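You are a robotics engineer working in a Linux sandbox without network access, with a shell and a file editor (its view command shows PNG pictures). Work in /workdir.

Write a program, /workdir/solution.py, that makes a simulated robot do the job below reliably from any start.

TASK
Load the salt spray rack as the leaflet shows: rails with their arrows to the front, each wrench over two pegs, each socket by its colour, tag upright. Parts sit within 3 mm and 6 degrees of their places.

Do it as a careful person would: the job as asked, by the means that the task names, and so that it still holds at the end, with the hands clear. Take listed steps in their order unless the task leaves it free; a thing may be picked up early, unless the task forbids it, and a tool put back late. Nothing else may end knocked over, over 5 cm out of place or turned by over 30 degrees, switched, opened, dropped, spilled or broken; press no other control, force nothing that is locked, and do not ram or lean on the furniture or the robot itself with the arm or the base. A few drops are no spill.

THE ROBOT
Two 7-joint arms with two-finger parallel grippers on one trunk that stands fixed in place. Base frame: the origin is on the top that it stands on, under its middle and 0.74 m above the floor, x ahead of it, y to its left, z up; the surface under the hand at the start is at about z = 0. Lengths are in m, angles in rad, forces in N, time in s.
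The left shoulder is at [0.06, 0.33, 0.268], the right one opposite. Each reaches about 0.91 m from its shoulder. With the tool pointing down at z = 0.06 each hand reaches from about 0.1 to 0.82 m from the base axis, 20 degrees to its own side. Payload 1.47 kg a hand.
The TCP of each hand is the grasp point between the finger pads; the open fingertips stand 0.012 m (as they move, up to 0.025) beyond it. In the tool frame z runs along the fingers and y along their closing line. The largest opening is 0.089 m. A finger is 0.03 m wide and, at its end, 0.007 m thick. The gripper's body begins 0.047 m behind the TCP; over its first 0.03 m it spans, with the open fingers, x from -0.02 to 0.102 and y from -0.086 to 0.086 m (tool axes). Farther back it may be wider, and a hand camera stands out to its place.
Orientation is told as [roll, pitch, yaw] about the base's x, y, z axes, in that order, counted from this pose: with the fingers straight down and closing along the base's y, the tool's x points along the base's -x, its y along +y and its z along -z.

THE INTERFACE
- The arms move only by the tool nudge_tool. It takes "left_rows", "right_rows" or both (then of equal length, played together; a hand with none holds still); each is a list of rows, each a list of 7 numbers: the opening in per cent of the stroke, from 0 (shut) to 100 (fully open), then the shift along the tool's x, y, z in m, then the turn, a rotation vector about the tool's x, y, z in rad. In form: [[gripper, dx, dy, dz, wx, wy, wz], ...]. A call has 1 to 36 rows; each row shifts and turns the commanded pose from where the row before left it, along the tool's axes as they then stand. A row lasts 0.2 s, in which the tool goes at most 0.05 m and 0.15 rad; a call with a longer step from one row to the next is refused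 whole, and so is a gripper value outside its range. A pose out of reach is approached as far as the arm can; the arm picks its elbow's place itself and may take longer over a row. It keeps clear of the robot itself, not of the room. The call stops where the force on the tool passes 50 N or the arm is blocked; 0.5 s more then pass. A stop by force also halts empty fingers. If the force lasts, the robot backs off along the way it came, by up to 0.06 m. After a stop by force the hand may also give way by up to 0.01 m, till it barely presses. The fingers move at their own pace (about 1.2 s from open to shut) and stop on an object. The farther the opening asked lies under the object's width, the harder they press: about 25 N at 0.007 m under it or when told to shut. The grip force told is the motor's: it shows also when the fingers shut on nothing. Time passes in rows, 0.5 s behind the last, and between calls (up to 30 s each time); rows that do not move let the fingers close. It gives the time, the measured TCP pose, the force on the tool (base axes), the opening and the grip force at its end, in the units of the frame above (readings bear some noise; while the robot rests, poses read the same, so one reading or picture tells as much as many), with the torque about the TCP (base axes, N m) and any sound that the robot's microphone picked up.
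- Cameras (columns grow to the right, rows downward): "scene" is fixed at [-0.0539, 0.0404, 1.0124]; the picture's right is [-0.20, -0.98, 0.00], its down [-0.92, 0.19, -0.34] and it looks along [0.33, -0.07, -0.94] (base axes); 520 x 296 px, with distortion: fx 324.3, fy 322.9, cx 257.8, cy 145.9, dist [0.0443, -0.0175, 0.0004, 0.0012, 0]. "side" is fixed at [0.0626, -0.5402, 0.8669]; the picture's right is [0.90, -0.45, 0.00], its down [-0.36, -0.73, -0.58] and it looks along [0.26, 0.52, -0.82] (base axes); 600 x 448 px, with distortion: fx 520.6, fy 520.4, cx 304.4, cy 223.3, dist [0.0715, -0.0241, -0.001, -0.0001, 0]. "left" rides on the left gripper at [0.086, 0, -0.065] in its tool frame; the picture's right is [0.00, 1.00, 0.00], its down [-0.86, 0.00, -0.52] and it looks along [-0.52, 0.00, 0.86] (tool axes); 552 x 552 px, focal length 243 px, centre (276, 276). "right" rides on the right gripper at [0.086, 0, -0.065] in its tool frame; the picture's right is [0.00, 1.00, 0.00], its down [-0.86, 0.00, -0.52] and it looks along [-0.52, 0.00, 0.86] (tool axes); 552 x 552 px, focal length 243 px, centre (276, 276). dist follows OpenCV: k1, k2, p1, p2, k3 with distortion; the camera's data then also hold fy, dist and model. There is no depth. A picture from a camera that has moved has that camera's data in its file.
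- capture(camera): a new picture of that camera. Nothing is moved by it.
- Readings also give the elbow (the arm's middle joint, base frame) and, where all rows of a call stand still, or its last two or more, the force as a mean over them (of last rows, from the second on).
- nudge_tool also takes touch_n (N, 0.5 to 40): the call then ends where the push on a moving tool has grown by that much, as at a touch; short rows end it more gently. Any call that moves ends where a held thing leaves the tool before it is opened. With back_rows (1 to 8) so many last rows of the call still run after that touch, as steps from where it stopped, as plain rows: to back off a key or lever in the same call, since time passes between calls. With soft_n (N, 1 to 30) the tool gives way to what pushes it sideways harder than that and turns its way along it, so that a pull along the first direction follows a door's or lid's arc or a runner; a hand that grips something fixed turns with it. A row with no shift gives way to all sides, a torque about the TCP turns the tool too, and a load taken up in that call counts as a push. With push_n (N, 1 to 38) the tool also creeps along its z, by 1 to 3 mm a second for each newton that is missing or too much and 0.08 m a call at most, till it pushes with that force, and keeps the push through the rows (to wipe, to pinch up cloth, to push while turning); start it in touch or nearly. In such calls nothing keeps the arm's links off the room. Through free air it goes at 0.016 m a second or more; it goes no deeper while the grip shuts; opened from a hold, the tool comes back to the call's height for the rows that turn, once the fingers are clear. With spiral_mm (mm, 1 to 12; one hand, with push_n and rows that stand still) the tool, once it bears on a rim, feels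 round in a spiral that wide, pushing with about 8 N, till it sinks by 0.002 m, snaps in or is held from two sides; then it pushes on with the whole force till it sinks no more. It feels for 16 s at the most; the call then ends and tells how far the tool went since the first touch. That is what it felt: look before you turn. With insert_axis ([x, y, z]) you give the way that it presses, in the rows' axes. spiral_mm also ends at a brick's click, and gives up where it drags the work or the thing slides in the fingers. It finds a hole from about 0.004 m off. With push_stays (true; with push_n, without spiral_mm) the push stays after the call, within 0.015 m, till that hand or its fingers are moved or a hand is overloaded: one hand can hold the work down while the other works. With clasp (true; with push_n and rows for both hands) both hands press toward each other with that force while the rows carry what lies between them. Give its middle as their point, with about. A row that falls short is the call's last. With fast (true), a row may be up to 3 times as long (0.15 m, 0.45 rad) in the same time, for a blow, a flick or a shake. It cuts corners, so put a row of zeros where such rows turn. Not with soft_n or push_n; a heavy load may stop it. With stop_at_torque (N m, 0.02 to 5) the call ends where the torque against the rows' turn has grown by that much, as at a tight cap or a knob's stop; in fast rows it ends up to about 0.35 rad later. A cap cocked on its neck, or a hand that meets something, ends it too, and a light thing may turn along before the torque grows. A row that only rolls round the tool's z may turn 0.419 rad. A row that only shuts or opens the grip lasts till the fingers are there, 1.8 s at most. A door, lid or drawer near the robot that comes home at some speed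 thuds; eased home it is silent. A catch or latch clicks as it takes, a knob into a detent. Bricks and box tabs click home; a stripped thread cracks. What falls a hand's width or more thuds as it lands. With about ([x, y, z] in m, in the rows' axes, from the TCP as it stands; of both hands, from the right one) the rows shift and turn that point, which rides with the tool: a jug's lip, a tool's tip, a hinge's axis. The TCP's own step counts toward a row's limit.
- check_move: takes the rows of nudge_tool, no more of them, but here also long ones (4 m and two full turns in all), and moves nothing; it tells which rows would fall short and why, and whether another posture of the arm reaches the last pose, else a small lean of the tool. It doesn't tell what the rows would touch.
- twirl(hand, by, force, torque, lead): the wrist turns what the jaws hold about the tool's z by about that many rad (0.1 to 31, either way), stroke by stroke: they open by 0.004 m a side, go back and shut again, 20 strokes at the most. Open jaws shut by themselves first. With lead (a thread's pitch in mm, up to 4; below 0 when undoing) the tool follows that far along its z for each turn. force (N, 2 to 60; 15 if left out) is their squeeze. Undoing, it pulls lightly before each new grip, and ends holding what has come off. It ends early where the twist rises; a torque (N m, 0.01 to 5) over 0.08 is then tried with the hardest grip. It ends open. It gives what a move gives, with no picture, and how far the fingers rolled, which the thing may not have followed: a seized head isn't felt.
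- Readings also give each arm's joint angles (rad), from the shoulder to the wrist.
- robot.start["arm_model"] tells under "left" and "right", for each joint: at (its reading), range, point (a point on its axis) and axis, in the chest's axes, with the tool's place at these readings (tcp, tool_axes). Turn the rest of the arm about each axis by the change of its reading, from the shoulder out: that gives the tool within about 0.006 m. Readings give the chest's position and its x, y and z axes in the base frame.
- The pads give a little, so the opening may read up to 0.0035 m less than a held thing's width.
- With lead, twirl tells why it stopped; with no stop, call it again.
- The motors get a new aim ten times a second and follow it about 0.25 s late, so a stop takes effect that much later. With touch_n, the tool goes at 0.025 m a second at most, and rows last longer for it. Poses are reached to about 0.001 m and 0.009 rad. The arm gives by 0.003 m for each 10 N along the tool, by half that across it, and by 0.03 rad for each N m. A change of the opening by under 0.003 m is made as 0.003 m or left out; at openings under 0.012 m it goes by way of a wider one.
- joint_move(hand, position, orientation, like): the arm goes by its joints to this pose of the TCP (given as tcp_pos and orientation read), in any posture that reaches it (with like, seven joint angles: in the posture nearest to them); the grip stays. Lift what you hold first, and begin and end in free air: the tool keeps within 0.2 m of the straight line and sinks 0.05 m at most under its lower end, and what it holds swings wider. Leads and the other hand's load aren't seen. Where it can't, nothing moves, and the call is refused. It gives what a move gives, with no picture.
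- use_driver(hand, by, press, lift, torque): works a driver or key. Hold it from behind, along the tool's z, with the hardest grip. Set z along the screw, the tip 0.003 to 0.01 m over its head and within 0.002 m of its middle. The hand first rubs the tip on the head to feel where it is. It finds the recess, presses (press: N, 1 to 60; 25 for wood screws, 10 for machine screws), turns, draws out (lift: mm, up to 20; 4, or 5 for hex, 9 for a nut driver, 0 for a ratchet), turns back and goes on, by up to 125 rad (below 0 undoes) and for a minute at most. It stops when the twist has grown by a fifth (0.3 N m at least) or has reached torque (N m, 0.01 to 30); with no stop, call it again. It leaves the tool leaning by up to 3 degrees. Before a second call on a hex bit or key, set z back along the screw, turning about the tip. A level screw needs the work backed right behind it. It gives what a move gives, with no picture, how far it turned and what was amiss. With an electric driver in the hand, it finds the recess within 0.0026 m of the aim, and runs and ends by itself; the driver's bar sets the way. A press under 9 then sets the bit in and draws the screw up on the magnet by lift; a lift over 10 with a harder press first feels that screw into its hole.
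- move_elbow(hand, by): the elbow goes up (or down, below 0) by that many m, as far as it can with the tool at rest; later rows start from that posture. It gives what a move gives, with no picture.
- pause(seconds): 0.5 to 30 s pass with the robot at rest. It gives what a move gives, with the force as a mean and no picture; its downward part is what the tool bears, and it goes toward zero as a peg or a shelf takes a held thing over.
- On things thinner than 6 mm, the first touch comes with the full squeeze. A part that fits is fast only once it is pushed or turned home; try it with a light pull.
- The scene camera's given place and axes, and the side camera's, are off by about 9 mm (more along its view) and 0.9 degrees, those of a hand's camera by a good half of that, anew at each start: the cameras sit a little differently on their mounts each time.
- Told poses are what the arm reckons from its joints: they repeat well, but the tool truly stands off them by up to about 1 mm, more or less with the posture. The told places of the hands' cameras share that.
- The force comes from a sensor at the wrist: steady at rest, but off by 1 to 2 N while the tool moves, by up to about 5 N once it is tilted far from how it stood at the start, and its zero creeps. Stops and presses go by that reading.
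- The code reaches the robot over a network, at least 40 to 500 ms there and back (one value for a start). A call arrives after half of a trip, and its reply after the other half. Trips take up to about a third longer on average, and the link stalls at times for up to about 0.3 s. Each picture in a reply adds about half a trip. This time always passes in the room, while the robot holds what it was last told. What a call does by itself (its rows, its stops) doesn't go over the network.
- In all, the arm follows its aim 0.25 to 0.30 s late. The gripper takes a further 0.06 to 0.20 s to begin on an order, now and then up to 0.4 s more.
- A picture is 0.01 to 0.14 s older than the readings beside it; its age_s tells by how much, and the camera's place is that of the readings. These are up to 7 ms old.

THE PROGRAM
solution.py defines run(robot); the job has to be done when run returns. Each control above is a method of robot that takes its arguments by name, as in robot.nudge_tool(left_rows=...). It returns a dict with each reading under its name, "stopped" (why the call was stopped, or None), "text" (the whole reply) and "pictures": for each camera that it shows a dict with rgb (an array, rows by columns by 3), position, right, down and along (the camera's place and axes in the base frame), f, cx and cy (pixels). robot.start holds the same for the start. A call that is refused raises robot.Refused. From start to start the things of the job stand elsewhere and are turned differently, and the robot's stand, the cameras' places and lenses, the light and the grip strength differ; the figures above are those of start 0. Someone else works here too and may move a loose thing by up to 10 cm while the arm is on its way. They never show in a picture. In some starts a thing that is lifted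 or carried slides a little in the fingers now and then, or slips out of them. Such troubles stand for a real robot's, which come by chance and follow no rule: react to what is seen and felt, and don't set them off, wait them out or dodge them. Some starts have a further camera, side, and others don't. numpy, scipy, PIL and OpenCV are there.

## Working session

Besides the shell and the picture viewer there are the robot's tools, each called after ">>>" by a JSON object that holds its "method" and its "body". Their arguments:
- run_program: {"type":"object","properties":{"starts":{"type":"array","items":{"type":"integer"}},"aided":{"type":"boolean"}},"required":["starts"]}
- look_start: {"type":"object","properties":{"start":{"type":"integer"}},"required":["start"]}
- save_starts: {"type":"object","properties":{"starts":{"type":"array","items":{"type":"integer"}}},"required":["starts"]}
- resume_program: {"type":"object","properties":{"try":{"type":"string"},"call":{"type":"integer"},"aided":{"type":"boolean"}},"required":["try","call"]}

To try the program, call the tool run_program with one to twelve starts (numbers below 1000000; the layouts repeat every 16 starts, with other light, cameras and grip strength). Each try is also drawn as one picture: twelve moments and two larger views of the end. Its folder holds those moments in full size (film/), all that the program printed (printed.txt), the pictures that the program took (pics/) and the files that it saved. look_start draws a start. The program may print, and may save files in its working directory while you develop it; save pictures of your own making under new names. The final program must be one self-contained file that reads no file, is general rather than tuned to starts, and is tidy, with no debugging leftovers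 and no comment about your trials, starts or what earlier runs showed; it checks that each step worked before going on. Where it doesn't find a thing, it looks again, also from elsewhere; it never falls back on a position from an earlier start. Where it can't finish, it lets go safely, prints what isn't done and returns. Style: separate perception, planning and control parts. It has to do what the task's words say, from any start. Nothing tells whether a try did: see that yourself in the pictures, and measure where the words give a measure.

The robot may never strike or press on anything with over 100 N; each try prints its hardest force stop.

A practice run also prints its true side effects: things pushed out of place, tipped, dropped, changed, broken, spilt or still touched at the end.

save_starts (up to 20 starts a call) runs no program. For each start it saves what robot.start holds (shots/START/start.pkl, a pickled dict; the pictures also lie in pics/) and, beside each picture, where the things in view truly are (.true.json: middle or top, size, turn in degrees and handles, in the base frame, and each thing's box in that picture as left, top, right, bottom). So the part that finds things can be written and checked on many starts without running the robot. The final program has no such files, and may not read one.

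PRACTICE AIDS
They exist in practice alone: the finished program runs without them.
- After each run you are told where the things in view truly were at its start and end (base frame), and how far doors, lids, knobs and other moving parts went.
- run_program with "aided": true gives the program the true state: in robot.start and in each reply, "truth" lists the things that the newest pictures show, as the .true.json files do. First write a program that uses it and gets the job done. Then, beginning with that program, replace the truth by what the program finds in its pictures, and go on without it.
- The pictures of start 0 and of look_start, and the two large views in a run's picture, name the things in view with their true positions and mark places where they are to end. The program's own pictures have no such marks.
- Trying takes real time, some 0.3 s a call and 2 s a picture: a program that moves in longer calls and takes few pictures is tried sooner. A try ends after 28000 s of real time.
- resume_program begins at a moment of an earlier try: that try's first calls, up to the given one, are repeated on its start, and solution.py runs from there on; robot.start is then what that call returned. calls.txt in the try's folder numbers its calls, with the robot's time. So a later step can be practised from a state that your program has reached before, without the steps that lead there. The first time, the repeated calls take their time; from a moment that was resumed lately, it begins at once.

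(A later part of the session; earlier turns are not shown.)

View /workdir/v/a.png

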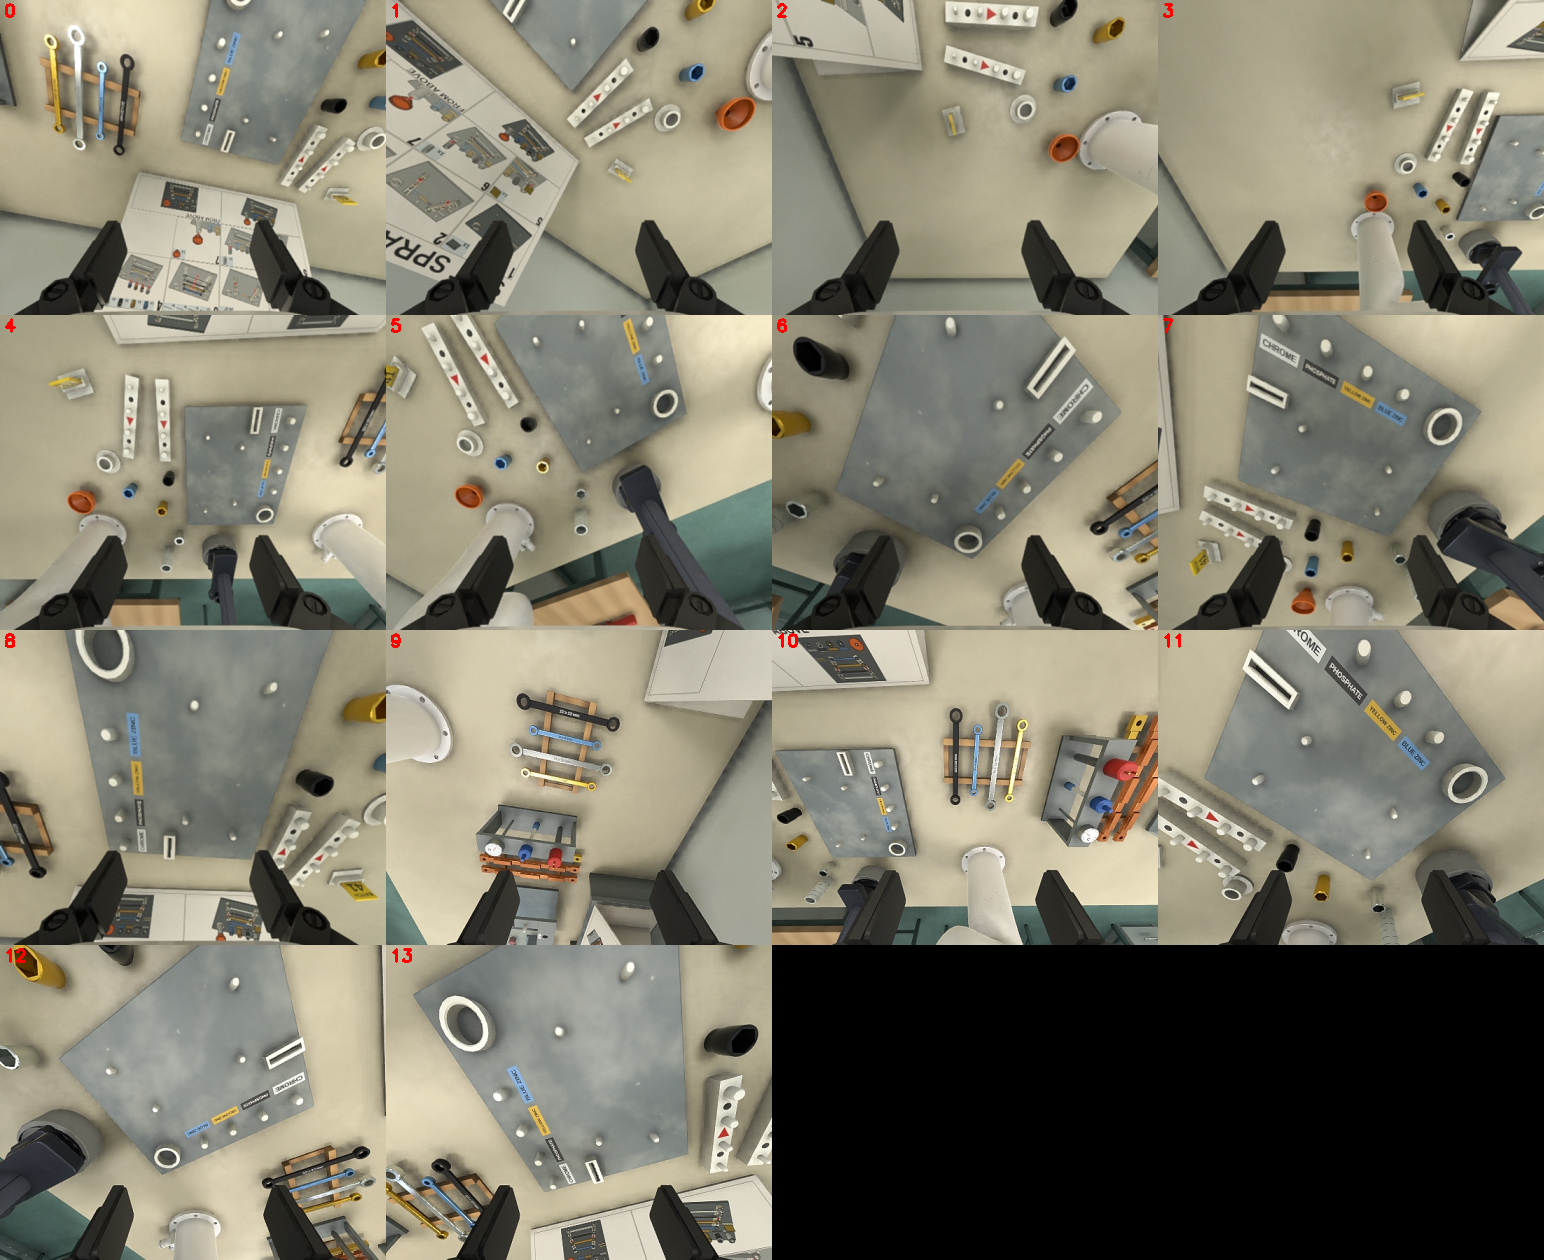

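>>> {"method": "run_program", "body": {"starts": [17,18,19,20,21,22,23,24,25,27,28,30], "aided": true}}

```text
start 17: the program ran to its end; ended at 84 s after 39 calls; force stops 0; side effects: none; picture: runs/011_start17/film.png
truly, at the start (base frame, m): rack base middle [0.297, -0.105, 0.017], turned 10.0 degrees; peg rail middle [0.453, 0.068, 0.018], turned -95.0 degrees; peg rail middle [0.454, 0.151, 0.018], turned -97.0 degrees; silver ring wrench middle [0.271, -0.384, 0.017], turned 21.0 degrees; silver test socket middle [0.175, 0.1, 0.019], turned -81.0 degrees; black ring wrench middle [0.242, -0.309, 0.017], turned 21.0 degrees; black test socket middle [0.334, 0.088, 0.019], turned -98.0 degrees; gold ring wrench middle [0.286, -0.421, 0.017], turned 21.0 degrees; gold test socket middle [0.245, 0.078, 0.019], turned 45.0 degrees; blue ring wrench middle [0.257, -0.347, 0.017], turned 21.0 degrees; blue test socket middle [0.248, 0.134, 0.019], turned -65.0 degrees; collector tube middle [0.393, 0.311, 0.038], turned 99.0 degrees; fog funnel middle [0.215, 0.278, 0.023], turned -31.0 degrees; batch tag middle [0.463, 0.23, 0.029], turned -87.0 degrees; stem thermometer middle [0.337, -0.55, 0.069], turned -90.0 degrees; immersion heater middle [0.453, -0.55, 0.08], turned -90.0 degrees
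truly, at the end (base frame, m): rack base middle [0.297, -0.105, 0.017], turned 10.0 degrees; peg rail middle [0.453, 0.068, 0.018], turned -95.0 degrees; peg rail middle [0.454, 0.151, 0.018], turned -97.0 degrees; silver ring wrench middle [0.271, -0.384, 0.017], turned 21.0 degrees; silver test socket middle [0.175, 0.1, 0.019], turned -81.0 degrees; black ring wrench middle [0.242, -0.309, 0.017], turned 21.0 degrees; black test socket middle [0.334, 0.088, 0.019], turned -98.0 degrees; gold ring wrench middle [0.286, -0.421, 0.017], turned 21.0 degrees; gold test socket middle [0.245, 0.078, 0.019], turned 45.0 degrees; blue ring wrench middle [0.257, -0.347, 0.017], turned 21.0 degrees; blue test socket middle [0.248, 0.134, 0.019], turned -65.0 degrees; collector tube middle [0.393, 0.311, 0.038], turned 99.0 degrees; fog funnel middle [0.215, 0.278, 0.023], turned -31.0 degrees; batch tag middle [0.463, 0.23, 0.029], turned -87.0 degrees; wrench rest middle [0.264, -0.365, 0.007], turned -69.0 degrees; leaflet middle [0.652, -0.099, 0.133], turned -89.0 degrees
elbow [0.1289, 0.238, 0.5431] rt 2.3
left 10 err [-0.5  0.2  0.1] [4. 2. 2.] q [ 0.56 -0.28 -0.11  2.09 -0.03  1.32 -1.89] elbow [0.037, 0.352, 0.5639] rt 2.3
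left 9 err [0.3 0.  0.1] [2. 3. 3.] q [ 0.33 -0.56 -0.23  2.31 -0.12  1.39 -1.42] elbow [-0.0431, 0.378, 0.5432] rt 2.2
left 15 err [ 0.  -0.6  0.7] [ 2. -0. -0.] q [-0.14 -0.73 -0.08  2.42 -0.06  1.45 -0.2 ] elbow [-0.096, 0.3122, 0.521] rt 4.0
left 11 err [ 0.   0.2 -0.4] [ 2. -0. -0.] q [ 0.08 -0.62  0.58  2.26  0.32  1.43  0.52] elbow [-0.0768, 0.312, 0.5319] rt 2.6
left 7 err [ 0.  -0.2 -0.3] [-2.  2. -0.] q [ 0.43 -0.95  0.53  2.42  0.43  1.6   0.26] elbow [-0.144, 0.3947, 0.475] rt 2.1
left 12 err [ 0.8 -0.2 -0.8] [ 7. -0. -2.] q [-0.76 -0.48  1.67  1.83  0.5   1.3   1.45] elbow [-0.0061, 0.1952, 0.5251] rt 2.4
left 5 err [ 0.6  0.1 -0.5] [ 0.  2. -0.] q [-0.85 -0.58  1.83  2.    0.65  1.08  1.36] elbow [-0.0159, 0.166, 0.5051] rt 1.9
left 16 err [-0.6 -0.4  0.6] [ 2. -2. -2.] q [-0.76 -0.05  1.82  2.14  0.05  1.   -0.04] elbow [0.0747, 0.2739, 0.5598] rt 3.4
left 18 err [ 0.9 -0.4  0.7] [ 0.  0. -0.] q [-1.31 -0.33  2.25  2.    0.31  0.96 -2.21] elbow [0.0671, 0.1979, 0.535] rt 3.7
left 7 err [0.4 0.8 0.5] [ 0.  0. -2.] q [-1.24 -0.17  2.16  1.71  0.14  1.34 -2.09] elbow [0.0759, 0.2421, 0.552] rt 2.0
left 19 err [ 0.6  0.2 -2.2] [4. 5. 4.] q [-2.33  1.17  2.37  2.21 -0.73  1.87 -1.39] elbow [-0.089, 0.5401, 0.4172] rt 3.2
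elbow [-3.    0.74  2.58  2.26 -0.36  1.53 -1.85] [-0.0981, 0.3811, 0.5151] None [ 0.8 -0.4 -0.7]
right 7 err [-0.1  0.5 -0.1] [-0.  3.  4.] q [-0.42 -0.56  0.25  2.3   0.14  1.39 -1.97] elbow [-0.038, -0.273, 0.543] rt 2.3
right 16 err [ 0.1  0.2 -0.1] [-4.  4. -4.] q [-0.74 -0.97  0.57  2.4   0.46  1.61 -0.37] elbow [-0.081, -0.1642, 0.471] rt 3.0
right 12 err [ 0.3 -0.4 -0.1] [ 0.  2. -5.] q [-0.61 -1.16  0.97  2.33  0.86  1.67  1.19] elbow [-0.1259, -0.1472, 0.411] rt 3.6
right 5 err [-1.2  0.1 -0.1] [-0.  2.  3.] q [-0.57 -1.2   1.2   2.52  1.06  1.47  1.18] elbow [-0.1379, -0.1461, 0.3931] rt 1.4
right 18 err [ 0.6 -0.9  0.3] [ 2. -5.  2.] q [-0.23 -0.91  0.85  2.63  0.66  1.29 -0.6 ] elbow [-0.1358, -0.2441, 0.4749] rt 3.5
right 16 err [ 0.4 -0.1 -0.9] [-5.  3. -3.] q [-0.03 -0.44  0.67  2.62  0.35  0.9  -2.14] elbow [-0.028, -0.295, 0.5499] rt 3.0
right 7 err [-0.  -0.3  0.2] [2. 2. 5.] q [-0.04 -0.59  0.54  2.29  0.3   1.39 -2.14] elbow [-0.0651, -0.298, 0.536] rt 1.7
elbow [ 0.58 -0.49  0.06  2.3   0.03  1.34 -1.87] [-0.0188, -0.378, 0.5509] None [-0.  -0.2 -0.1]

start 18: the program ran to its end; ended at 66 s after 39 calls; force stops 0; side effects: none; picture: runs/011_start18/film.png
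truly, at the start (base frame, m): rack base middle [0.315, 0.02, 0.017], turned -2.0 degrees; peg rail middle [0.469, 0.186, 0.018], turned -87.0 degrees; peg rail middle [0.452, 0.253, 0.018], turned -93.0 degrees; silver ring wrench middle [0.471, -0.28, 0.017], turned 18.0 degrees; silver test socket middle [0.296, 0.296, 0.019], turned -89.0 degrees; black ring wrench middle [0.446, -0.204, 0.017], turned 18.0 degrees; black test socket middle [0.34, 0.185, 0.019], turned -107.0 degrees; gold ring wrench middle [0.483, -0.318, 0.017], turned 18.0 degrees; gold test socket middle [0.279, 0.191, 0.019], turned -119.0 degrees; blue ring wrench middle [0.459, -0.242, 0.017], turned 18.0 degrees; blue test socket middle [0.344, 0.242, 0.019], turned -104.0 degrees; collector tube middle [0.523, 0.433, 0.038], turned -21.0 degrees; fog funnel middle [0.207, 0.279, 0.023], turned -21.0 degrees; batch tag middle [0.433, 0.341, 0.029], turned -79.0 degrees; wrench rest middle [0.465, -0.261, 0.007], turned -72.0 degrees; funnel holder middle [0.36, 0.315, 0.012], turned -90.0 degrees
truly, at the end (base frame, m): rack base middle [0.315, 0.02, 0.017], turned -2.0 degrees; peg rail middle [0.469, 0.186, 0.018], turned -87.0 degrees; peg rail middle [0.452, 0.253, 0.018], turned -93.0 degrees; silver ring wrench middle [0.471, -0.28, 0.017], turned 18.0 degrees; silver test socket middle [0.296, 0.296, 0.019], turned -89.0 degrees; black ring wrench middle [0.446, -0.204, 0.017], turned 18.0 degrees; black test socket middle [0.34, 0.185, 0.019], turned -107.0 degrees; gold ring wrench middle [0.483, -0.318, 0.017], turned 18.0 degrees; gold test socket middle [0.279, 0.191, 0.019], turned -119.0 degrees; blue ring wrench middle [0.459, -0.242, 0.017], turned 18.0 degrees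; blue test socket middle [0.344, 0.242, 0.019], turned -104.0 degrees; collector tube middle [0.523, 0.433, 0.038], turned -21.0 degrees; fog funnel middle [0.207, 0.279, 0.023], turned -21.0 degrees; batch tag middle [0.433, 0.341, 0.029], turned -79.0 degrees; leaflet middle [0.653, 0.033, 0.133], turned -89.0 degrees; funnel holder middle [0.36, 0.315, 0.012], turned -90.0 degrees
lbow [0.1281, 0.2378, 0.5431] rt 2.4
left 10 err [-0.8  0.2  0.8] [-4. -4.  3.] q [ 0.58 -0.28 -0.12  2.09 -0.04  1.33 -1.88] elbow [0.038, 0.351, 0.5641] rt 2.3
left 9 err [ 0.5 -0.2 -0.7] [ 2. -2.  2.] q [ 0.34 -0.56 -0.23  2.31 -0.13  1.39 -1.41] elbow [-0.0429, 0.3789, 0.543] rt 2.5
left 15 err [-0.4 -0.1 -0.9] [-3.  5. -0.] q [-0.14 -0.74 -0.09  2.43 -0.06  1.45 -0.2 ] elbow [-0.0981, 0.3129, 0.52] rt 3.9
left 11 err [ 0.  -0.2 -0.1] [ 2. -0. -2.] q [ 0.09 -0.62  0.57  2.26  0.32  1.43  0.52] elbow [-0.0759, 0.313, 0.5321] rt 2.9
left 7 err [0.  0.6 0.3] [-2. -0.  2.] q [ 0.44 -0.95  0.53  2.42  0.43  1.6   0.25] elbow [-0.144, 0.3961, 0.475] rt 2.2
left 14 err [0.6 0.7 0.5] [ 4. -5. -1.] q [-0.35 -0.57  1.1   2.17  0.53  1.3   1.38] elbow [-0.055, 0.238, 0.527] rt 3.6
left 5 err [-0.  -0.4  0.3] [-0.  2.  0.] q [-0.46 -0.49  1.36  2.35  0.58  0.99  1.38] elbow [-0.0319, 0.227, 0.5319] rt 1.7
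left 16 err [ 0.2 -0.1 -0.7] [-1.  3. -1.] q [ 0.05 -0.43  0.78  2.46  0.35  1.02 -0.29] elbow [-0.0299, 0.298, 0.5501] rt 3.1
left 18 err [-0.  -0.8 -0.4] [-2.  3.  0.] q [ 0.22 -0.09  0.58  2.36  0.06  0.86 -2.05] elbow [0.0723, 0.298, 0.5642] rt 3.3
left 7 err [-0.4  0.4 -0.6] [ 3. -4. -1.] q [ 0.18 -0.26  0.55  2.07  0.14  1.3  -2.12] elbow [0.0221, 0.3091, 0.5632] rt 2.1
left 16 err [0.  0.2 0.6] [ 2. -0. -0.] q [-0.39 -0.61 -0.2   2.28 -0.12  1.46 -2.12] elbow [-0.0591, 0.2931, 0.538] rt 3.6
elbow [-0.39 -0.61 -0.2   2.28 -0.12  1.46 -2.12] [-0.0591, 0.2931, 0.538] None [-0.1  0.  -0. ]
right 7 err [-0.1  0.5  0.1] [-4.  0. -0.] q [-0.4  -0.56  0.24  2.3   0.13  1.39 -1.97] elbow [-0.0388, -0.2749, 0.5431] rt 1.8
right 16 err [ 0.1  0.  -0.3] [-2.  0. -2.] q [-0.75 -0.97  0.58  2.4   0.46  1.62 -0.37] elbow [-0.0791, -0.162, 0.471] rt 3.7
right 12 err [-0.1  0.3  0. ] [-2. -0.  4.] q [-0.76 -1.07  1.22  1.99  0.97  1.65  1.26] elbow [-0.086, -0.1238, 0.426] rt 2.7
right 5 err [-0.1 -0.3  0.4] [-2.  2. -3.] q [-0.72 -1.02  1.44  2.16  1.04  1.37  1.25] elbow [-0.0901, -0.128, 0.427] rt 1.9
right 18 err [-0.3 -0.5  0.1] [ 3. -0. -2.] q [-0.41 -0.63  1.2   2.32  0.64  1.16 -0.52] elbow [-0.0638, -0.2219, 0.516] rt 4.1
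right 16 err [ 0.1  0.7 -0.1] [-2. -2. -3.] q [-0.52  0.03  1.39  2.27 -0.04  0.86 -1.8 ] elbow [0.1009, -0.2939, 0.561] rt 4.1
right 7 err [ 0.1 -0.4 -0.4] [-0. -2. -0.] q [-0.36 -0.31  1.08  1.97  0.28  1.33 -2.06] elbow [0.014, -0.264, 0.5551] rt 2.0
elbow [-0.19 -0.24  0.95  1.97  0.2   1.31 -1.99] [0.029, -0.281, 0.56] None [ 0.1  0.  -0.2]

start 19: the program ran to its end; ended at 73 s after 39 calls; force stops 0; side effects: none; picture: runs/011_start19/film.png
truly, at the start (base frame, m): rack base middle [0.301, -0.053, 0.017], turned -91.0 degrees; peg rail middle [0.336, 0.12, 0.018], turned -95.0 degrees; peg rail middle [0.406, 0.211, 0.018], turned -89.0 degrees; silver ring wrench middle [0.266, -0.33, 0.017], turned 12.0 degrees; silver test socket middle [0.158, 0.189, 0.019], turned -107.0 degrees; black ring wrench middle [0.249, -0.252, 0.017], turned 12.0 degrees; black test socket middle [0.149, 0.057, 0.019], turned -82.0 degrees; gold ring wrench middle [0.274, -0.369, 0.017], turned 12.0 degrees; gold test socket middle [0.222, 0.189, 0.019], turned -107.0 degrees; blue ring wrench middle [0.257, -0.291, 0.017], turned 12.0 degrees; blue test socket middle [0.224, 0.128, 0.019], turned -112.0 degrees; collector tube middle [0.09, 0.157, 0.038], turned -93.0 degrees; fog funnel middle [0.489, 0.374, 0.023], turned 177.0 degrees; batch tag middle [0.451, 0.271, 0.029], turned -108.0 degrees; stem thermometer middle [0.287, -0.5, 0.069], turned -90.0 degrees; air pipe middle [0.345, -0.5, 0.077], turned -90.0 degrees
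truly, at the end (base frame, m): rack base middle [0.301, -0.053, 0.017], turned -91.0 degrees; peg rail middle [0.336, 0.12, 0.018], turned -95.0 degrees; peg rail middle [0.406, 0.211, 0.018], turned -89.0 degrees; silver ring wrench middle [0.266, -0.33, 0.017], turned 12.0 degrees; silver test socket middle [0.158, 0.189, 0.019], turned -107.0 degrees; black ring wrench middle [0.249, -0.252, 0.017], turned 12.0 degrees; black test socket middle [0.149, 0.057, 0.019], turned -82.0 degrees; gold ring wrench middle [0.274, -0.369, 0.017], turned 12.0 degrees; gold test socket middle [0.222, 0.189, 0.019], turned -107.0 degrees; blue ring wrench middle [0.257, -0.291, 0.017], turned 12.0 degrees; blue test socket middle [0.224, 0.128, 0.019], turned -112.0 degrees; collector tube middle [0.09, 0.157, 0.038], turned -93.0 degrees; fog funnel middle [0.489, 0.374, 0.023], turned 177.0 degrees; batch tag middle [0.451, 0.271, 0.029], turned -108.0 degrees; leaflet middle [0.616, 0.073, 0.133], turned -90.0 degrees; wrench rest middle [0.262, -0.31, 0.007], turned -78.0 degrees
 elbow [0.1291, 0.2371, 0.5421] rt 1.8
left 10 err [ 0.1  0.3 -0.3] [5. 2. 5.] q [ 0.57 -0.28 -0.11  2.09 -0.03  1.32 -1.9 ] elbow [0.037, 0.3519, 0.564] rt 2.6
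left 9 err [-0.4 -0.4  0. ] [-4.  0. -7.] q [ 0.33 -0.56 -0.23  2.3  -0.12  1.39 -1.4 ] elbow [-0.0431, 0.378, 0.543] rt 1.9
left 15 err [-0.1  0.2  0.3] [2. 0. 2.] q [-0.14 -0.73 -0.08  2.42 -0.06  1.45 -0.2 ] elbow [-0.0961, 0.3119, 0.5209] rt 2.8
left 11 err [-1.   0.1  0.1] [0. 0. 2.] q [ 0.08 -0.62  0.57  2.26  0.33  1.43  0.52] elbow [-0.0779, 0.3133, 0.5308] rt 2.9
left 7 err [-0.2  0.5  0.3] [ 2. -0. -2.] q [ 0.43 -0.96  0.54  2.41  0.43  1.61  0.25] elbow [-0.145, 0.3942, 0.474] rt 2.3
left 13 err [-0.3 -0.7  0. ] [-2. -2.  2.] q [-0.5  -0.47  1.39  2.    0.49  1.27  1.44] elbow [-0.0241, 0.2249, 0.5331] rt 2.9
left 5 err [0.4 0.4 0. ] [-2. -2.  2.] q [-0.68 -0.49  1.66  2.17  0.59  1.01  1.38] elbow [-0.017, 0.2009, 0.525] rt 1.5
left 16 err [-0.2 -0.7  0.1] [-2. -4. -4.] q [-0.1  -0.26  1.06  2.28  0.26  1.01 -0.21] elbow [0.015, 0.28, 0.5582] rt 3.4
left 18 err [0.3 0.  0.9] [ 2. -2.  4.] q [-0.08  0.16  1.04  2.18 -0.18  0.89 -1.86] elbow [0.1348, 0.2902, 0.5531] rt 4.3
left 7 err [-0.7  0.3  0.4] [ 2. -2.  2.] q [-0.12 -0.1   1.02  1.89  0.09  1.3  -2.06] elbow [0.064, 0.2859, 0.562] rt 2.0
left 18 err [-0.9  0.3  0.8] [ 0.  0. -0.] q [-0.68 -0.59  0.    2.28  0.    1.45 -2.24] elbow [-0.033, 0.255, 0.5401] rt 3.1
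elbow [-0.68 -0.59  0.    2.28  0.    1.45 -2.24] [-0.0341, 0.255, 0.5401] None [-0.5 -0.1  0.4]
right 7 err [-0.3  0.3 -0.3] [-3. -0.  2.] q [-0.39 -0.56  0.23  2.31  0.13  1.38 -1.96] elbow [-0.04, -0.2762, 0.5429] rt 2.1
right 16 err [ 0.  -0.1 -0.2] [-2. -0.  0.] q [-0.75 -0.97  0.58  2.4   0.46  1.62 -0.37] elbow [-0.0791, -0.162, 0.4711] rt 3.1
right 12 err [-0.3  0.2  0.2] [-2.  0. -5.] q [-0.16 -0.57  0.92  2.27  0.47  1.27  1.6 ] elbow [-0.0629, -0.2679, 0.5319] rt 3.6
right 5 err [-1.  -0.2  0.1] [-2.  2.  2.] q [-0.24 -0.46  1.14  2.46  0.51  0.96  1.61] elbow [-0.0347, -0.2581, 0.541] rt 1.2
right 18 err [ 0.6 -0.3 -0.5] [2. 5. 1.] q [ 0.25 -0.51  0.56  2.56  0.31  1.04 -0.26] elbow [-0.0479, -0.328, 0.5451] rt 3.8
right 16 err [-0.3  0.1  0.6] [-0.  2.  3.] q [ 0.46 -0.22  0.29  2.5   0.09  0.85 -1.9 ] elbow [0.0401, -0.3231, 0.565] rt 3.9
right 7 err [-0.2 -0.5  0.8] [-0.  2.  3.] q [ 0.47 -0.37  0.25  2.18  0.09  1.32 -1.92] elbow [0.0029, -0.3451, 0.5601] rt 1.6
elbow [ 0.47 -0.37  0.25  2.18  0.09  1.32 -1.92] [0.0029, -0.3451, 0.5601] None [-0.1 -0.3  0.2]

start 20: the program ran to its end; ended at 83 s after 39 calls; force stops 0; side effects: none; picture: runs/011_start20/film.png
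truly, at the start (base frame, m): rack base middle [0.319, -0.079, 0.017], turned -174.0 degrees; peg rail middle [0.559, 0.055, 0.018], turned -62.0 degrees; peg rail middle [0.449, 0.147, 0.018], turned -102.0 degrees; silver ring wrench middle [0.258, -0.359, 0.017], turned 0.0 degrees; silver test socket middle [0.267, 0.177, 0.019], turned -102.0 degrees; black ring wrench middle [0.259, -0.279, 0.017], turned 0.0 degrees; black test socket middle [0.323, 0.087, 0.019], turned -93.0 degrees; gold ring wrench middle [0.258, -0.399, 0.017], turned 0.0 degrees; gold test socket middle [0.266, 0.098, 0.019], turned -127.0 degrees; blue ring wrench middle [0.259, -0.319, 0.017], turned 0.0 degrees; blue test socket middle [0.322, 0.136, 0.019], turned 3.0 degrees; collector tube middle [0.091, 0.143, 0.038], turned -17.0 degrees; fog funnel middle [0.17, 0.15, 0.023], turned -23.0 degrees; batch tag middle [0.49, 0.23, 0.029], turned -61.0 degrees; stem thermometer middle [0.337, -0.55, 0.069], turned -90.0 degrees; immersion heater middle [0.453, -0.55, 0.08], turned -90.0 degrees
truly, at the end (base frame, m): rack base middle [0.319, -0.079, 0.017], turned -174.0 degrees; peg rail middle [0.559, 0.055, 0.018], turned -62.0 degrees; peg rail middle [0.449, 0.147, 0.018], turned -102.0 degrees; silver ring wrench middle [0.258, -0.359, 0.017], turned 0.0 degrees; silver test socket middle [0.267, 0.177, 0.019], turned -102.0 degrees; black ring wrench middle [0.259, -0.279, 0.017], turned 0.0 degrees; black test socket middle [0.323, 0.087, 0.019], turned -93.0 degrees; gold ring wrench middle [0.258, -0.399, 0.017], turned 0.0 degrees; gold test socket middle [0.266, 0.098, 0.019], turned -127.0 degrees; blue ring wrench middle [0.259, -0.319, 0.017], turned 0.0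 degrees; blue test socket middle [0.322, 0.136, 0.019], turned 3.0 degrees; collector tube middle [0.091, 0.143, 0.038], turned -17.0 degrees; fog funnel middle [0.17, 0.15, 0.023], turned -23.0 degrees; batch tag middle [0.49, 0.23, 0.029], turned -61.0 degrees; leaflet middle [0.627, -0.22, 0.133], turned -90.0 degrees; wrench rest middle [0.259, -0.339, 0.007], turned -90.0 degrees
0.03  1.39 -1.88] elbow [0.1281, 0.2379, 0.5431] rt 2.7
left 10 err [ 0.  -0.1  0.5] [-0.  1.  1.] q [ 0.56 -0.28 -0.11  2.09 -0.03  1.33 -1.89] elbow [0.038, 0.3509, 0.5639] rt 3.1
left 9 err [-0.3 -0.3  0.1] [ 0.  2. -3.] q [ 0.34 -0.56 -0.23  2.31 -0.12  1.39 -1.41] elbow [-0.0431, 0.3791, 0.5429] rt 2.4
left 15 err [0.2 0.9 0.4] [ 0.  0. -0.] q [-0.14 -0.73 -0.09  2.42 -0.06  1.45 -0.2 ] elbow [-0.096, 0.313, 0.5209] rt 3.5
left 11 err [-0.5 -0.2  0. ] [3. 2. 4.] q [ 0.09 -0.62  0.57  2.26  0.32  1.43  0.52] elbow [-0.0771, 0.3128, 0.532] rt 2.5
left 7 err [ 0.1 -0.2 -0.2] [ 2. -1. -1.] q [ 0.44 -0.95  0.53  2.41  0.42  1.6   0.26] elbow [-0.1431, 0.3951, 0.476] rt 2.5
left 13 err [ 0.3 -0.   1.1] [-4. -2. -5.] q [-0.73 -0.43  1.61  1.89  0.45  1.26  1.48] elbow [0.0029, 0.2089, 0.534] rt 3.2
left 5 err [0.1 0.4 0.5] [ 0.  0. -3.] q [-0.87 -0.52  1.82  2.05  0.6   1.04  1.39] elbow [-0.0032, 0.176, 0.515] rt 1.7
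left 16 err [ 0.3  0.3 -0.4] [0. 0. 2.] q [-0.75  0.12  1.78  2.18 -0.14  0.99  0.1 ] elbow [0.1131, 0.3089, 0.5599] rt 4.4
left 18 err [ 0.2 -0.7 -0.4] [-3. -2. -1.] q [-1.31 -0.3   2.2   2.04  0.3   0.94 -2.2 ] elbow [0.0719, 0.2072, 0.539] rt 4.8
left 7 err [0.2 0.4 0.1] [ 3.  3. -1.] q [-1.18 -0.12  2.06  1.76  0.12  1.32 -2.07] elbow [0.0799, 0.257, 0.556] rt 2.5
left 19 err [1.  0.5 0.7] [ 2. -2.  5.] q [-2.32  1.17  2.38  2.2  -0.74  1.88 -1.38] elbow [-0.086, 0.542, 0.417] rt 4.9
elbow [-2.98  0.74  2.58  2.26 -0.37  1.54 -1.84] [-0.098, 0.3849, 0.5138] None [ 0.9 -0.1  0.1]
right 7 err [-0.4  0.2 -0.3] [-2.  2. -0.] q [-0.41 -0.56  0.24  2.3   0.13  1.39 -1.98] elbow [-0.0389, -0.273, 0.543] rt 2.3
right 16 err [ 0.3  0.3 -0.6] [-3. -0.  0.] q [-0.75 -0.97  0.58  2.4   0.46  1.62 -0.37] elbow [-0.0789, -0.1619, 0.47] rt 3.6
right 12 err [-0.4 -0.  -0.5] [ 0. -4.  0.] q [-0.66 -1.06  1.05  2.24  0.87  1.61  1.24] elbow [-0.104, -0.145, 0.433] rt 4.4
right 5 err [-0.2 -0.8  0.8] [ 0. -4.  0.] q [-0.66 -1.12  1.27  2.41  1.06  1.43  1.19] elbow [-0.112, -0.1331, 0.4101] rt 2.0
right 18 err [-0.2  0.6  0.5] [-2.  2.  4.] q [-0.32 -0.82  0.95  2.54  0.68  1.24 -0.58] elbow [-0.1099, -0.228, 0.49] rt 4.3
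right 16 err [-0.3  0.3  0. ] [2. 0. 0.] q [-0.18 -0.34  0.83  2.51  0.32  0.89 -2.09] elbow [0.0041, -0.2811, 0.556] rt 4.5
right 7 err [-0.   0.1 -0.4] [2. 0. 0.] q [-0.16 -0.5   0.68  2.19  0.31  1.37 -2.13] elbow [-0.0389, -0.281, 0.5442] rt 2.5
elbow [ 0.47 -0.38  0.17  2.2   0.06  1.32 -1.9 ] [0.002, -0.3489, 0.559] None [0.2 0.2 0. ]

start 21: the program ran to its end; ended at 73 s after 39 calls; force stops 0; side effects: none; picture: runs/011_start21/film.png
truly, at the start (base frame, m): rack base middle [0.246, -0.094, 0.017], turned 1.0 degrees; peg rail middle [0.429, 0.075, 0.018], turned -100.0 degrees; peg rail middle [0.366, 0.142, 0.018], turned -79.0 degrees; silver ring wrench middle [0.345, -0.352, 0.017], turned 4.0 degrees; silver test socket middle [0.231, 0.082, 0.019], turned 5.0 degrees; black ring wrench middle [0.34, -0.272, 0.017], turned 4.0 degrees; black test socket middle [0.433, -0.036, 0.019], turned -108.0 degrees; gold ring wrench middle [0.348, -0.392, 0.017], turned 4.0 degrees; gold test socket middle [0.312, 0.085, 0.019], turned -35.0 degrees; blue ring wrench middle [0.342, -0.312, 0.017], turned 4.0 degrees; blue test socket middle [0.447, 0.019, 0.019], turned -120.0 degrees; collector tube middle [0.285, 0.263, 0.038], turned 34.0 degrees; fog funnel middle [0.115, 0.153, 0.023], turned -93.0 degrees; batch tag middle [0.546, 0.219, 0.029], turned -116.0 degrees; immersion heater middle [0.453, -0.55, 0.08], turned -90.0 degrees; air pipe middle [0.395, -0.55, 0.077], turned -90.0 degrees
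truly, at the end (base frame, m): rack base middle [0.246, -0.094, 0.017], turned 1.0 degrees; peg rail middle [0.429, 0.075, 0.018], turned -100.0 degrees; peg rail middle [0.366, 0.142, 0.018], turned -79.0 degrees; silver ring wrench middle [0.345, -0.352, 0.017], turned 4.0 degrees; silver test socket middle [0.231, 0.082, 0.019], turned 5.0 degrees; black ring wrench middle [0.34, -0.272, 0.017], turned 4.0 degrees; black test socket middle [0.433, -0.036, 0.019], turned -108.0 degrees; gold ring wrench middle [0.348, -0.392, 0.017], turned 4.0 degrees; gold test socket middle [0.312, 0.085, 0.019], turned -35.0 degrees; blue ring wrench middle [0.342, -0.312, 0.017], turned 4.0 degrees; blue test socket middle [0.447, 0.019, 0.019], turned -120.0 degrees; collector tube middle [0.285, 0.263, 0.038], turned 34.0 degrees; fog funnel middle [0.115, 0.153, 0.023], turned -93.0 degrees; batch tag middle [0.546, 0.219, 0.029], turned -116.0 degrees; wrench rest middle [0.344, -0.332, 0.007], turned -86.0 degrees; leaflet middle [0.651, -0.142, 0.133], turned -87.0 degrees
 [0.128, 0.2391, 0.543] rt 2.3
left 10 err [-0.2 -0.  -0.1] [-2.  0. -2.] q [ 0.61 -0.28 -0.15  2.09 -0.04  1.33 -1.87] elbow [0.04, 0.3538, 0.5639] rt 2.1
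left 9 err [-0.3  0.   0.1] [-2.  2. -0.] q [ 0.33 -0.56 -0.23  2.3  -0.12  1.39 -1.41] elbow [-0.0428, 0.3781, 0.5429] rt 2.5
left 15 err [-0.2  0.4  0.5] [-0.  4.  5.] q [-0.14 -0.74 -0.09  2.42 -0.06  1.45 -0.2 ] elbow [-0.0969, 0.3121, 0.52] rt 3.7
left 11 err [ 0.5 -0.5  0. ] [ 5. -5. -4.] q [ 0.08 -0.61  0.58  2.25  0.32  1.44  0.52] elbow [-0.0748, 0.312, 0.5332] rt 2.7
left 7 err [ 0.5  0.5 -0.1] [-0. -2. -2.] q [ 0.43 -0.95  0.53  2.41  0.43  1.61  0.25] elbow [-0.1439, 0.3941, 0.4751] rt 2.0
left 11 err [ 0.1 -0.6  0.2] [ 4. -2.  2.] q [-0.46 -0.53  1.45  1.96  0.55  1.31  1.4 ] elbow [-0.045, 0.2203, 0.524] rt 2.2
left 5 err [0.8 0.5 0.2] [-3.  5.  1.] q [-0.58 -0.58  1.67  2.12  0.67  1.06  1.33] elbow [-0.0488, 0.196, 0.5098] rt 1.2
left 16 err [ 0.4 -0.6 -0.6] [ 5.  4. -4.] q [-0.07 -0.25  1.17  2.25  0.26  1.   -0.21] elbow [0.011, 0.278, 0.557] rt 4.2
left 18 err [ 0.6 -0.7 -0.2] [-1.  5.  1.] q [-0.04  0.3   1.19  2.12 -0.35  0.94 -1.74] elbow [0.1681, 0.286, 0.5421] rt 3.0
left 7 err [-0.1  0.7 -0.2] [ 2. -2. -1.] q [-0.31 -0.07  1.36  1.85  0.07  1.3  -2.04] elbow [0.0671, 0.278, 0.5611] rt 1.8
left 19 err [-0.6  0.4 -0.5] [-2. -2. -0.] q [-0.72 -0.59  0.03  2.28  0.02  1.45 -2.26] elbow [-0.0288, 0.2499, 0.541] rt 3.1
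elbow [-0.72 -0.59  0.04  2.28  0.02  1.45 -2.26] [-0.0288, 0.2499, 0.541] None [-0.3  0.  -0.2]
right 7 err [ 0.3  0.4 -0.4] [ 3. -4.  2.] q [-0.4  -0.56  0.24  2.3   0.13  1.39 -1.96] elbow [-0.0378, -0.2739, 0.5442] rt 1.5
right 16 err [-0.4  0.   0.1] [-2. -2. -2.] q [-0.75 -0.97  0.57  2.4   0.46  1.62 -0.37] elbow [-0.079, -0.1621, 0.471] rt 3.9
right 11 err [-0.3 -0.1  0.3] [ 7. -2. -5.] q [-0.55 -1.4   0.9   2.38  0.94  1.87  1.06] elbow [-0.16, -0.147, 0.351] rt 2.8
right 5 err [ 0.2 -0.2 -0.1] [2. 3. 4.] q [-0.48 -1.51  1.14  2.57  1.17  1.74  1.07] elbow [-0.1771, -0.1552, 0.3079] rt 1.7
right 18 err [ 0.3  0.1 -0.1] [4. 0. 3.] q [-0.22 -1.2   0.89  2.68  0.81  1.51 -0.77] elbow [-0.185, -0.232, 0.406] rt 3.1
right 16 err [-0.6 -0.  -0.1] [ 3. -3. -1.] q [-0.08 -0.67  0.85  2.68  0.57  1.02 -2.32] elbow [-0.0921, -0.2789, 0.5189] rt 2.6
right 7 err [-0.1 -1.1 -0.9] [-3. -2. -1.] q [-0.09 -0.78  0.62  2.35  0.43  1.48 -2.31] elbow [-0.113, -0.2829, 0.506] rt 1.4
elbow [ 0.32 -0.64  0.35  2.36  0.21  1.39 -2.08] [-0.0739, -0.3549, 0.5318] None [ 0.  -0.2 -0.2]

start 22: the program ran to its end; ended at 76 s after 39 calls; force stops 0; side effects: none; picture: runs/011_start22/film.png
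truly, at the start (base frame, m): rack base middle [0.415, 0.002, 0.017], turned -97.0 degrees; peg rail middle [0.483, 0.187, 0.018], turned -88.0 degrees; peg rail middle [0.408, 0.245, 0.018], turned -76.0 degrees; silver ring wrench middle [0.378, -0.284, 0.017], turned -6.0 degrees; silver test socket middle [0.215, 0.203, 0.019], turned -169.0 degrees; black ring wrench middle [0.387, -0.204, 0.017], turned -6.0 degrees; black test socket middle [0.246, 0.089, 0.019], turned -74.0 degrees; gold ring wrench middle [0.374, -0.323, 0.017], turned -6.0 degrees; gold test socket middle [0.282, 0.2, 0.019], turned -88.0 degrees; blue ring wrench middle [0.383, -0.244, 0.017], turned -6.0 degrees; blue test socket middle [0.286, 0.256, 0.019], turned -76.0 degrees; collector tube middle [0.113, 0.016, 0.038], turned -98.0 degrees; fog funnel middle [0.435, 0.335, 0.023], turned 79.0 degrees; batch tag middle [0.52, 0.261, 0.029], turned -67.0 degrees; immersion heater middle [0.453, -0.45, 0.08], turned -90.0 degrees; air pipe middle [0.395, -0.45, 0.077], turned -90.0 degrees
truly, at the end (base frame, m): rack base middle [0.415, 0.002, 0.017], turned -97.0 degrees; peg rail middle [0.483, 0.187, 0.018], turned -88.0 degrees; peg rail middle [0.408, 0.245, 0.018], turned -76.0 degrees; silver ring wrench middle [0.378, -0.284, 0.017], turned -6.0 degrees; silver test socket middle [0.215, 0.203, 0.019], turned -169.0 degrees; black ring wrench middle [0.387, -0.204, 0.017], turned -6.0 degrees; black test socket middle [0.246, 0.089, 0.019], turned -74.0 degrees; gold ring wrench middle [0.374, -0.323, 0.017], turned -6.0 degrees; gold test socket middle [0.282, 0.2, 0.019], turned -88.0 degrees; blue ring wrench middle [0.383, -0.244, 0.017], turned -6.0 degrees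; blue test socket middle [0.286, 0.256, 0.019], turned -76.0 degrees; collector tube middle [0.113, 0.016, 0.038], turned -98.0 degrees; fog funnel middle [0.435, 0.335, 0.023], turned 79.0 degrees; batch tag middle [0.52, 0.261, 0.029], turned -67.0 degrees; leaflet middle [0.667, 0.004, 0.133], turned -90.0 degrees; wrench rest middle [0.38, -0.264, 0.007], turned -96.0 degrees
 elbow [0.1288, 0.2381, 0.543] rt 2.5
left 10 err [-0.2  0.7  0.9] [-0. -2. -5.] q [ 0.57 -0.28 -0.11  2.09 -0.03  1.33 -1.88] elbow [0.037, 0.3522, 0.5639] rt 3.0
left 9 err [-0.4 -0.4 -0.2] [ 2. -0. -3.] q [ 0.34 -0.56 -0.23  2.31 -0.13  1.39 -1.4 ] elbow [-0.0441, 0.379, 0.5431] rt 2.3
left 15 err [ 0.7  0.4 -0.9] [-2. -0.  4.] q [-0.14 -0.73 -0.09  2.42 -0.06  1.45 -0.2 ] elbow [-0.0959, 0.3131, 0.5209] rt 3.4
left 11 err [-0.6 -0.  -0.4] [2. 2. 4.] q [ 0.09 -0.62  0.57  2.26  0.32  1.43  0.52] elbow [-0.0771, 0.313, 0.5319] rt 2.8
left 7 err [ 0.6  0.6 -0.4] [-3. -3. -2.] q [ 0.43 -0.95  0.53  2.42  0.43  1.6   0.25] elbow [-0.1442, 0.3949, 0.4751] rt 1.9
left 16 err [0.1 0.  0.6] [ 4.  1. -0.] q [-0.88 -0.23  1.62  1.94  0.24  1.2   1.66] elbow [0.057, 0.243, 0.5529] rt 3.6
left 5 err [-0.2  0.  -0.5] [ 0.  0. -1.] q [-1.12 -0.38  1.88  2.11  0.44  0.96  1.52] elbow [0.0509, 0.1981, 0.534] rt 1.7
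left 16 err [-0.4 -0.4  0.1] [-2.  5.  3.] q [-1.1   0.17  1.9   2.21 -0.19  0.99  0.16] elbow [0.1189, 0.3359, 0.56] rt 3.3
left 18 err [ 0.4 -0.3  0.3] [-1.  0. -1.] q [-0.68  0.47  1.55  2.22 -0.57  1.   -1.47] elbow [0.1959, 0.374, 0.529] rt 2.9
left 7 err [ 0.1 -0.1  0.3] [-1.  0. -1.] q [-0.88  0.48  1.91  1.93 -0.46  1.4  -1.52] elbow [0.174, 0.3909, 0.5362] rt 2.0
left 16 err [0.3 0.4 0.1] [ 2.  2. -1.] q [-2.18  1.3   2.39  2.18 -0.81  2.   -1.27] elbow [-0.0648, 0.5739, 0.385] rt 3.5
elbow [-2.93  0.76  2.55  2.26 -0.39  1.56 -1.8 ] [-0.1009, 0.395, 0.5099] None [ 0.2 -0.2 -0.1]
right 7 err [-0.5  0.3 -0.2] [ 2. -4. -0.] q [-0.41 -0.56  0.25  2.3   0.13  1.39 -1.97] elbow [-0.0379, -0.2728, 0.543] rt 1.6
right 16 err [0.4 0.  0. ] [4. 1. 0.] q [-0.74 -0.96  0.57  2.4   0.46  1.62 -0.37] elbow [-0.0789, -0.1639, 0.4721] rt 3.8
right 14 err [ 0.   0.5 -0.4] [-1. -2. -0.] q [-1.08 -1.14  1.26  1.84  1.07  1.73  1.28] elbow [-0.0181, -0.0769, 0.405] rt 2.6
right 5 err [-0.1 -0.2  0.4] [-0. -2. -0.] q [-1.02 -1.07  1.49  2.02  1.09  1.43  1.29] elbow [-0.0289, -0.0852, 0.4111] rt 1.6
right 18 err [0.  0.1 0.1] [-2. -2. -1.] q [-0.86 -0.67  1.42  2.15  0.71  1.21 -0.53] elbow [-0.0159, -0.163, 0.502] rt 3.8
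right 16 err [-0.1 -0.1 -0.2] [ 0. -2.  2.] q [-0.93 -0.23  1.66  2.24  0.29  0.9  -1.94] elbow [0.0591, -0.2418, 0.5521] rt 3.6
right 7 err [ 0.2  0.3 -0.6] [ 0. -2.  3.] q [-0.56 -0.34  1.16  1.95  0.31  1.34 -1.98] elbow [0.0198, -0.2489, 0.552] rt 2.0
elbow [-0.46 -0.28  1.1   1.95  0.26  1.33 -1.93] [0.029, -0.2622, 0.5557] None [-0.1 -0.4  0.1]

start 23: the program ran to its end; ended at 74 s after 39 calls; force stops 0; side effects: none; picture: runs/011_start23/film.png
truly, at the start (base frame, m): rack base middle [0.342, 0.012, 0.017], turned 175.0 degrees; peg rail middle [0.459, 0.191, 0.018], turned -86.0 degrees; peg rail middle [0.45, 0.24, 0.018], turned -90.0 degrees; silver ring wrench middle [0.295, -0.264, 0.017], turned -10.0 degrees; silver test socket middle [0.211, 0.197, 0.019], turned 123.0 degrees; black ring wrench middle [0.31, -0.186, 0.017], turned -10.0 degrees; black test socket middle [0.345, 0.196, 0.019], turned -98.0 degrees; gold ring wrench middle [0.288, -0.304, 0.017], turned -10.0 degrees; gold test socket middle [0.274, 0.213, 0.019], turned -60.0 degrees; blue ring wrench middle [0.303, -0.225, 0.017], turned -10.0 degrees; blue test socket middle [0.343, 0.252, 0.019], turned -87.0 degrees; collector tube middle [0.547, 0.415, 0.038], turned 129.0 degrees; fog funnel middle [0.55, 0.309, 0.023], turned -11.0 degrees; batch tag middle [0.464, 0.343, 0.029], turned -91.0 degrees; wrench rest middle [0.299, -0.245, 0.007], turned -100.0 degrees; stem thermometer middle [0.337, -0.45, 0.069], turned -90.0 degrees
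truly, at the end (base frame, m): rack base middle [0.342, 0.012, 0.017], turned 175.0 degrees; peg rail middle [0.459, 0.191, 0.018], turned -86.0 degrees; peg rail middle [0.45, 0.24, 0.018], turned -90.0 degrees; silver ring wrench middle [0.295, -0.264, 0.017], turned -10.0 degrees; silver test socket middle [0.211, 0.197, 0.019], turned 123.0 degrees; black ring wrench middle [0.31, -0.186, 0.017], turned -10.0 degrees; black test socket middle [0.345, 0.196, 0.019], turned -98.0 degrees; gold ring wrench middle [0.288, -0.304, 0.017], turned -10.0 degrees; gold test socket middle [0.274, 0.213, 0.019], turned -60.0 degrees; blue ring wrench middle [0.303, -0.225, 0.017], turned -10.0 degrees; blue test socket middle [0.343, 0.252, 0.019], turned -87.0 degrees; collector tube middle [0.547, 0.415, 0.038], turned 129.0 degrees; fog funnel middle [0.55, 0.309, 0.023], turned -11.0 degrees; batch tag middle [0.464, 0.343, 0.029], turned -91.0 degrees; leaflet middle [0.662, -0.037, 0.133], turned -87.0 degrees; wrench rest middle [0.299, -0.245, 0.007], turned -100.0 degrees
 0.2389, 0.5431] rt 2.0
left 10 err [ 0.6 -0.4  0.1] [-0.  2.  1.] q [ 0.58 -0.27 -0.12  2.09 -0.03  1.33 -1.89] elbow [0.0389, 0.3511, 0.564] rt 2.3
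left 9 err [ 0.8 -0.2  0.6] [-0. -6. -2.] q [ 0.34 -0.56 -0.23  2.3  -0.13  1.39 -1.41] elbow [-0.042, 0.378, 0.5441] rt 2.6
left 15 err [ 0.4 -0.1  0.2] [-2. -2. -1.] q [-0.14 -0.73 -0.09  2.42 -0.06  1.45 -0.2 ] elbow [-0.095, 0.3128, 0.5208] rt 3.5
left 11 err [-1.3 -0.   0.6] [0. 0. 2.] q [ 0.09 -0.63  0.57  2.26  0.33  1.44  0.52] elbow [-0.0781, 0.3129, 0.5309] rt 3.1
left 7 err [-0.5  0.7 -0.3] [-2.  3.  2.] q [ 0.44 -0.96  0.53  2.42  0.43  1.6   0.25] elbow [-0.1449, 0.3959, 0.4727] rt 1.9
left 14 err [-0.4  0.3  0.1] [-3.  0. -1.] q [-0.44 -0.47  1.19  2.11  0.46  1.25  1.46] elbow [-0.0229, 0.237, 0.5389] rt 3.4
left 5 err [-0.   0.6  0. ] [ 2. -0. -1.] q [-0.64 -0.4   1.5   2.28  0.49  0.95  1.45] elbow [0.0029, 0.2229, 0.5402] rt 1.6
left 16 err [ 0.2 -0.2  0.8] [-0.  2.  4.] q [-0.06 -0.34  0.85  2.38  0.3   1.01 -0.25] elbow [-0.0031, 0.287, 0.5561] rt 3.3
left 18 err [ 0.3 -0.5  0.2] [-3.  2.  3.] q [ 0.06  0.    0.72  2.28 -0.    0.87 -2.  ] elbow [0.0979, 0.293, 0.5612] rt 5.2
left 7 err [-0.4 -0.2  0.3] [-3.  1.  1.] q [ 0.07 -0.17  0.65  1.98  0.11  1.31 -2.08] elbow [0.0488, 0.2989, 0.564] rt 2.2
left 16 err [-1.8  0.   0. ] [ 4. -2.  2.] q [-0.53 -0.6  -0.1   2.29 -0.06  1.45 -2.18] elbow [-0.0492, 0.2721, 0.539] rt 3.7
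elbow [-0.53 -0.6  -0.1   2.29 -0.06  1.45 -2.18] [-0.0492, 0.2721, 0.539] None [-0.9 -0.2  0. ]
right 7 err [ 0.1  0.3 -0.6] [-3.  1. -2.] q [-0.4  -0.56  0.23  2.31  0.13  1.38 -1.97] elbow [-0.0388, -0.2752, 0.5427] rt 2.3
right 16 err [ 0.3 -0.2  0.1] [ 4.  2. -2.] q [-0.75 -0.97  0.57  2.4   0.47  1.62 -0.38] elbow [-0.0791, -0.162, 0.4711] rt 4.0
right 13 err [-0.1 -0.1 -1.3] [-7.  2.  2.] q [-0.9  -1.17  1.2   1.94  1.05  1.75  1.21] elbow [-0.064, -0.094, 0.3999] rt 3.4
right 5 err [ 0.4  0.  -0.2] [ 0. -2.  2.] q [-0.85 -1.18  1.4   2.12  1.16  1.51  1.2 ] elbow [-0.079, -0.095, 0.3869] rt 1.7
right 18 err [ 0.4 -0.6 -0.5] [2. 0. 2.] q [-0.64 -0.83  1.28  2.26  0.82  1.3  -0.65] elbow [-0.076, -0.1671, 0.477] rt 4.2
right 16 err [-0.5  0.4  0.5] [ 3. -4. -0.] q [-0.91 -0.35  1.66  2.22  0.42  0.94 -2.14] elbow [0.0381, -0.2159, 0.542] rt 4.8
right 7 err [ 0.1 -0.7  0. ] [-2.  1. -0.] q [-0.61 -0.38  1.22  1.93  0.36  1.36 -2.12] elbow [0.0139, -0.2382, 0.547] rt 2.5
elbow [-0.21 -0.18  0.94  1.94  0.15  1.31 -1.95] [0.0481, -0.2841, 0.5621] None [-0.2 -0.3  0.2]

start 24: the program ran to its end; ended at 70 s after 39 calls; force stops 0; side effects: none; picture: runs/011_start24/film.png
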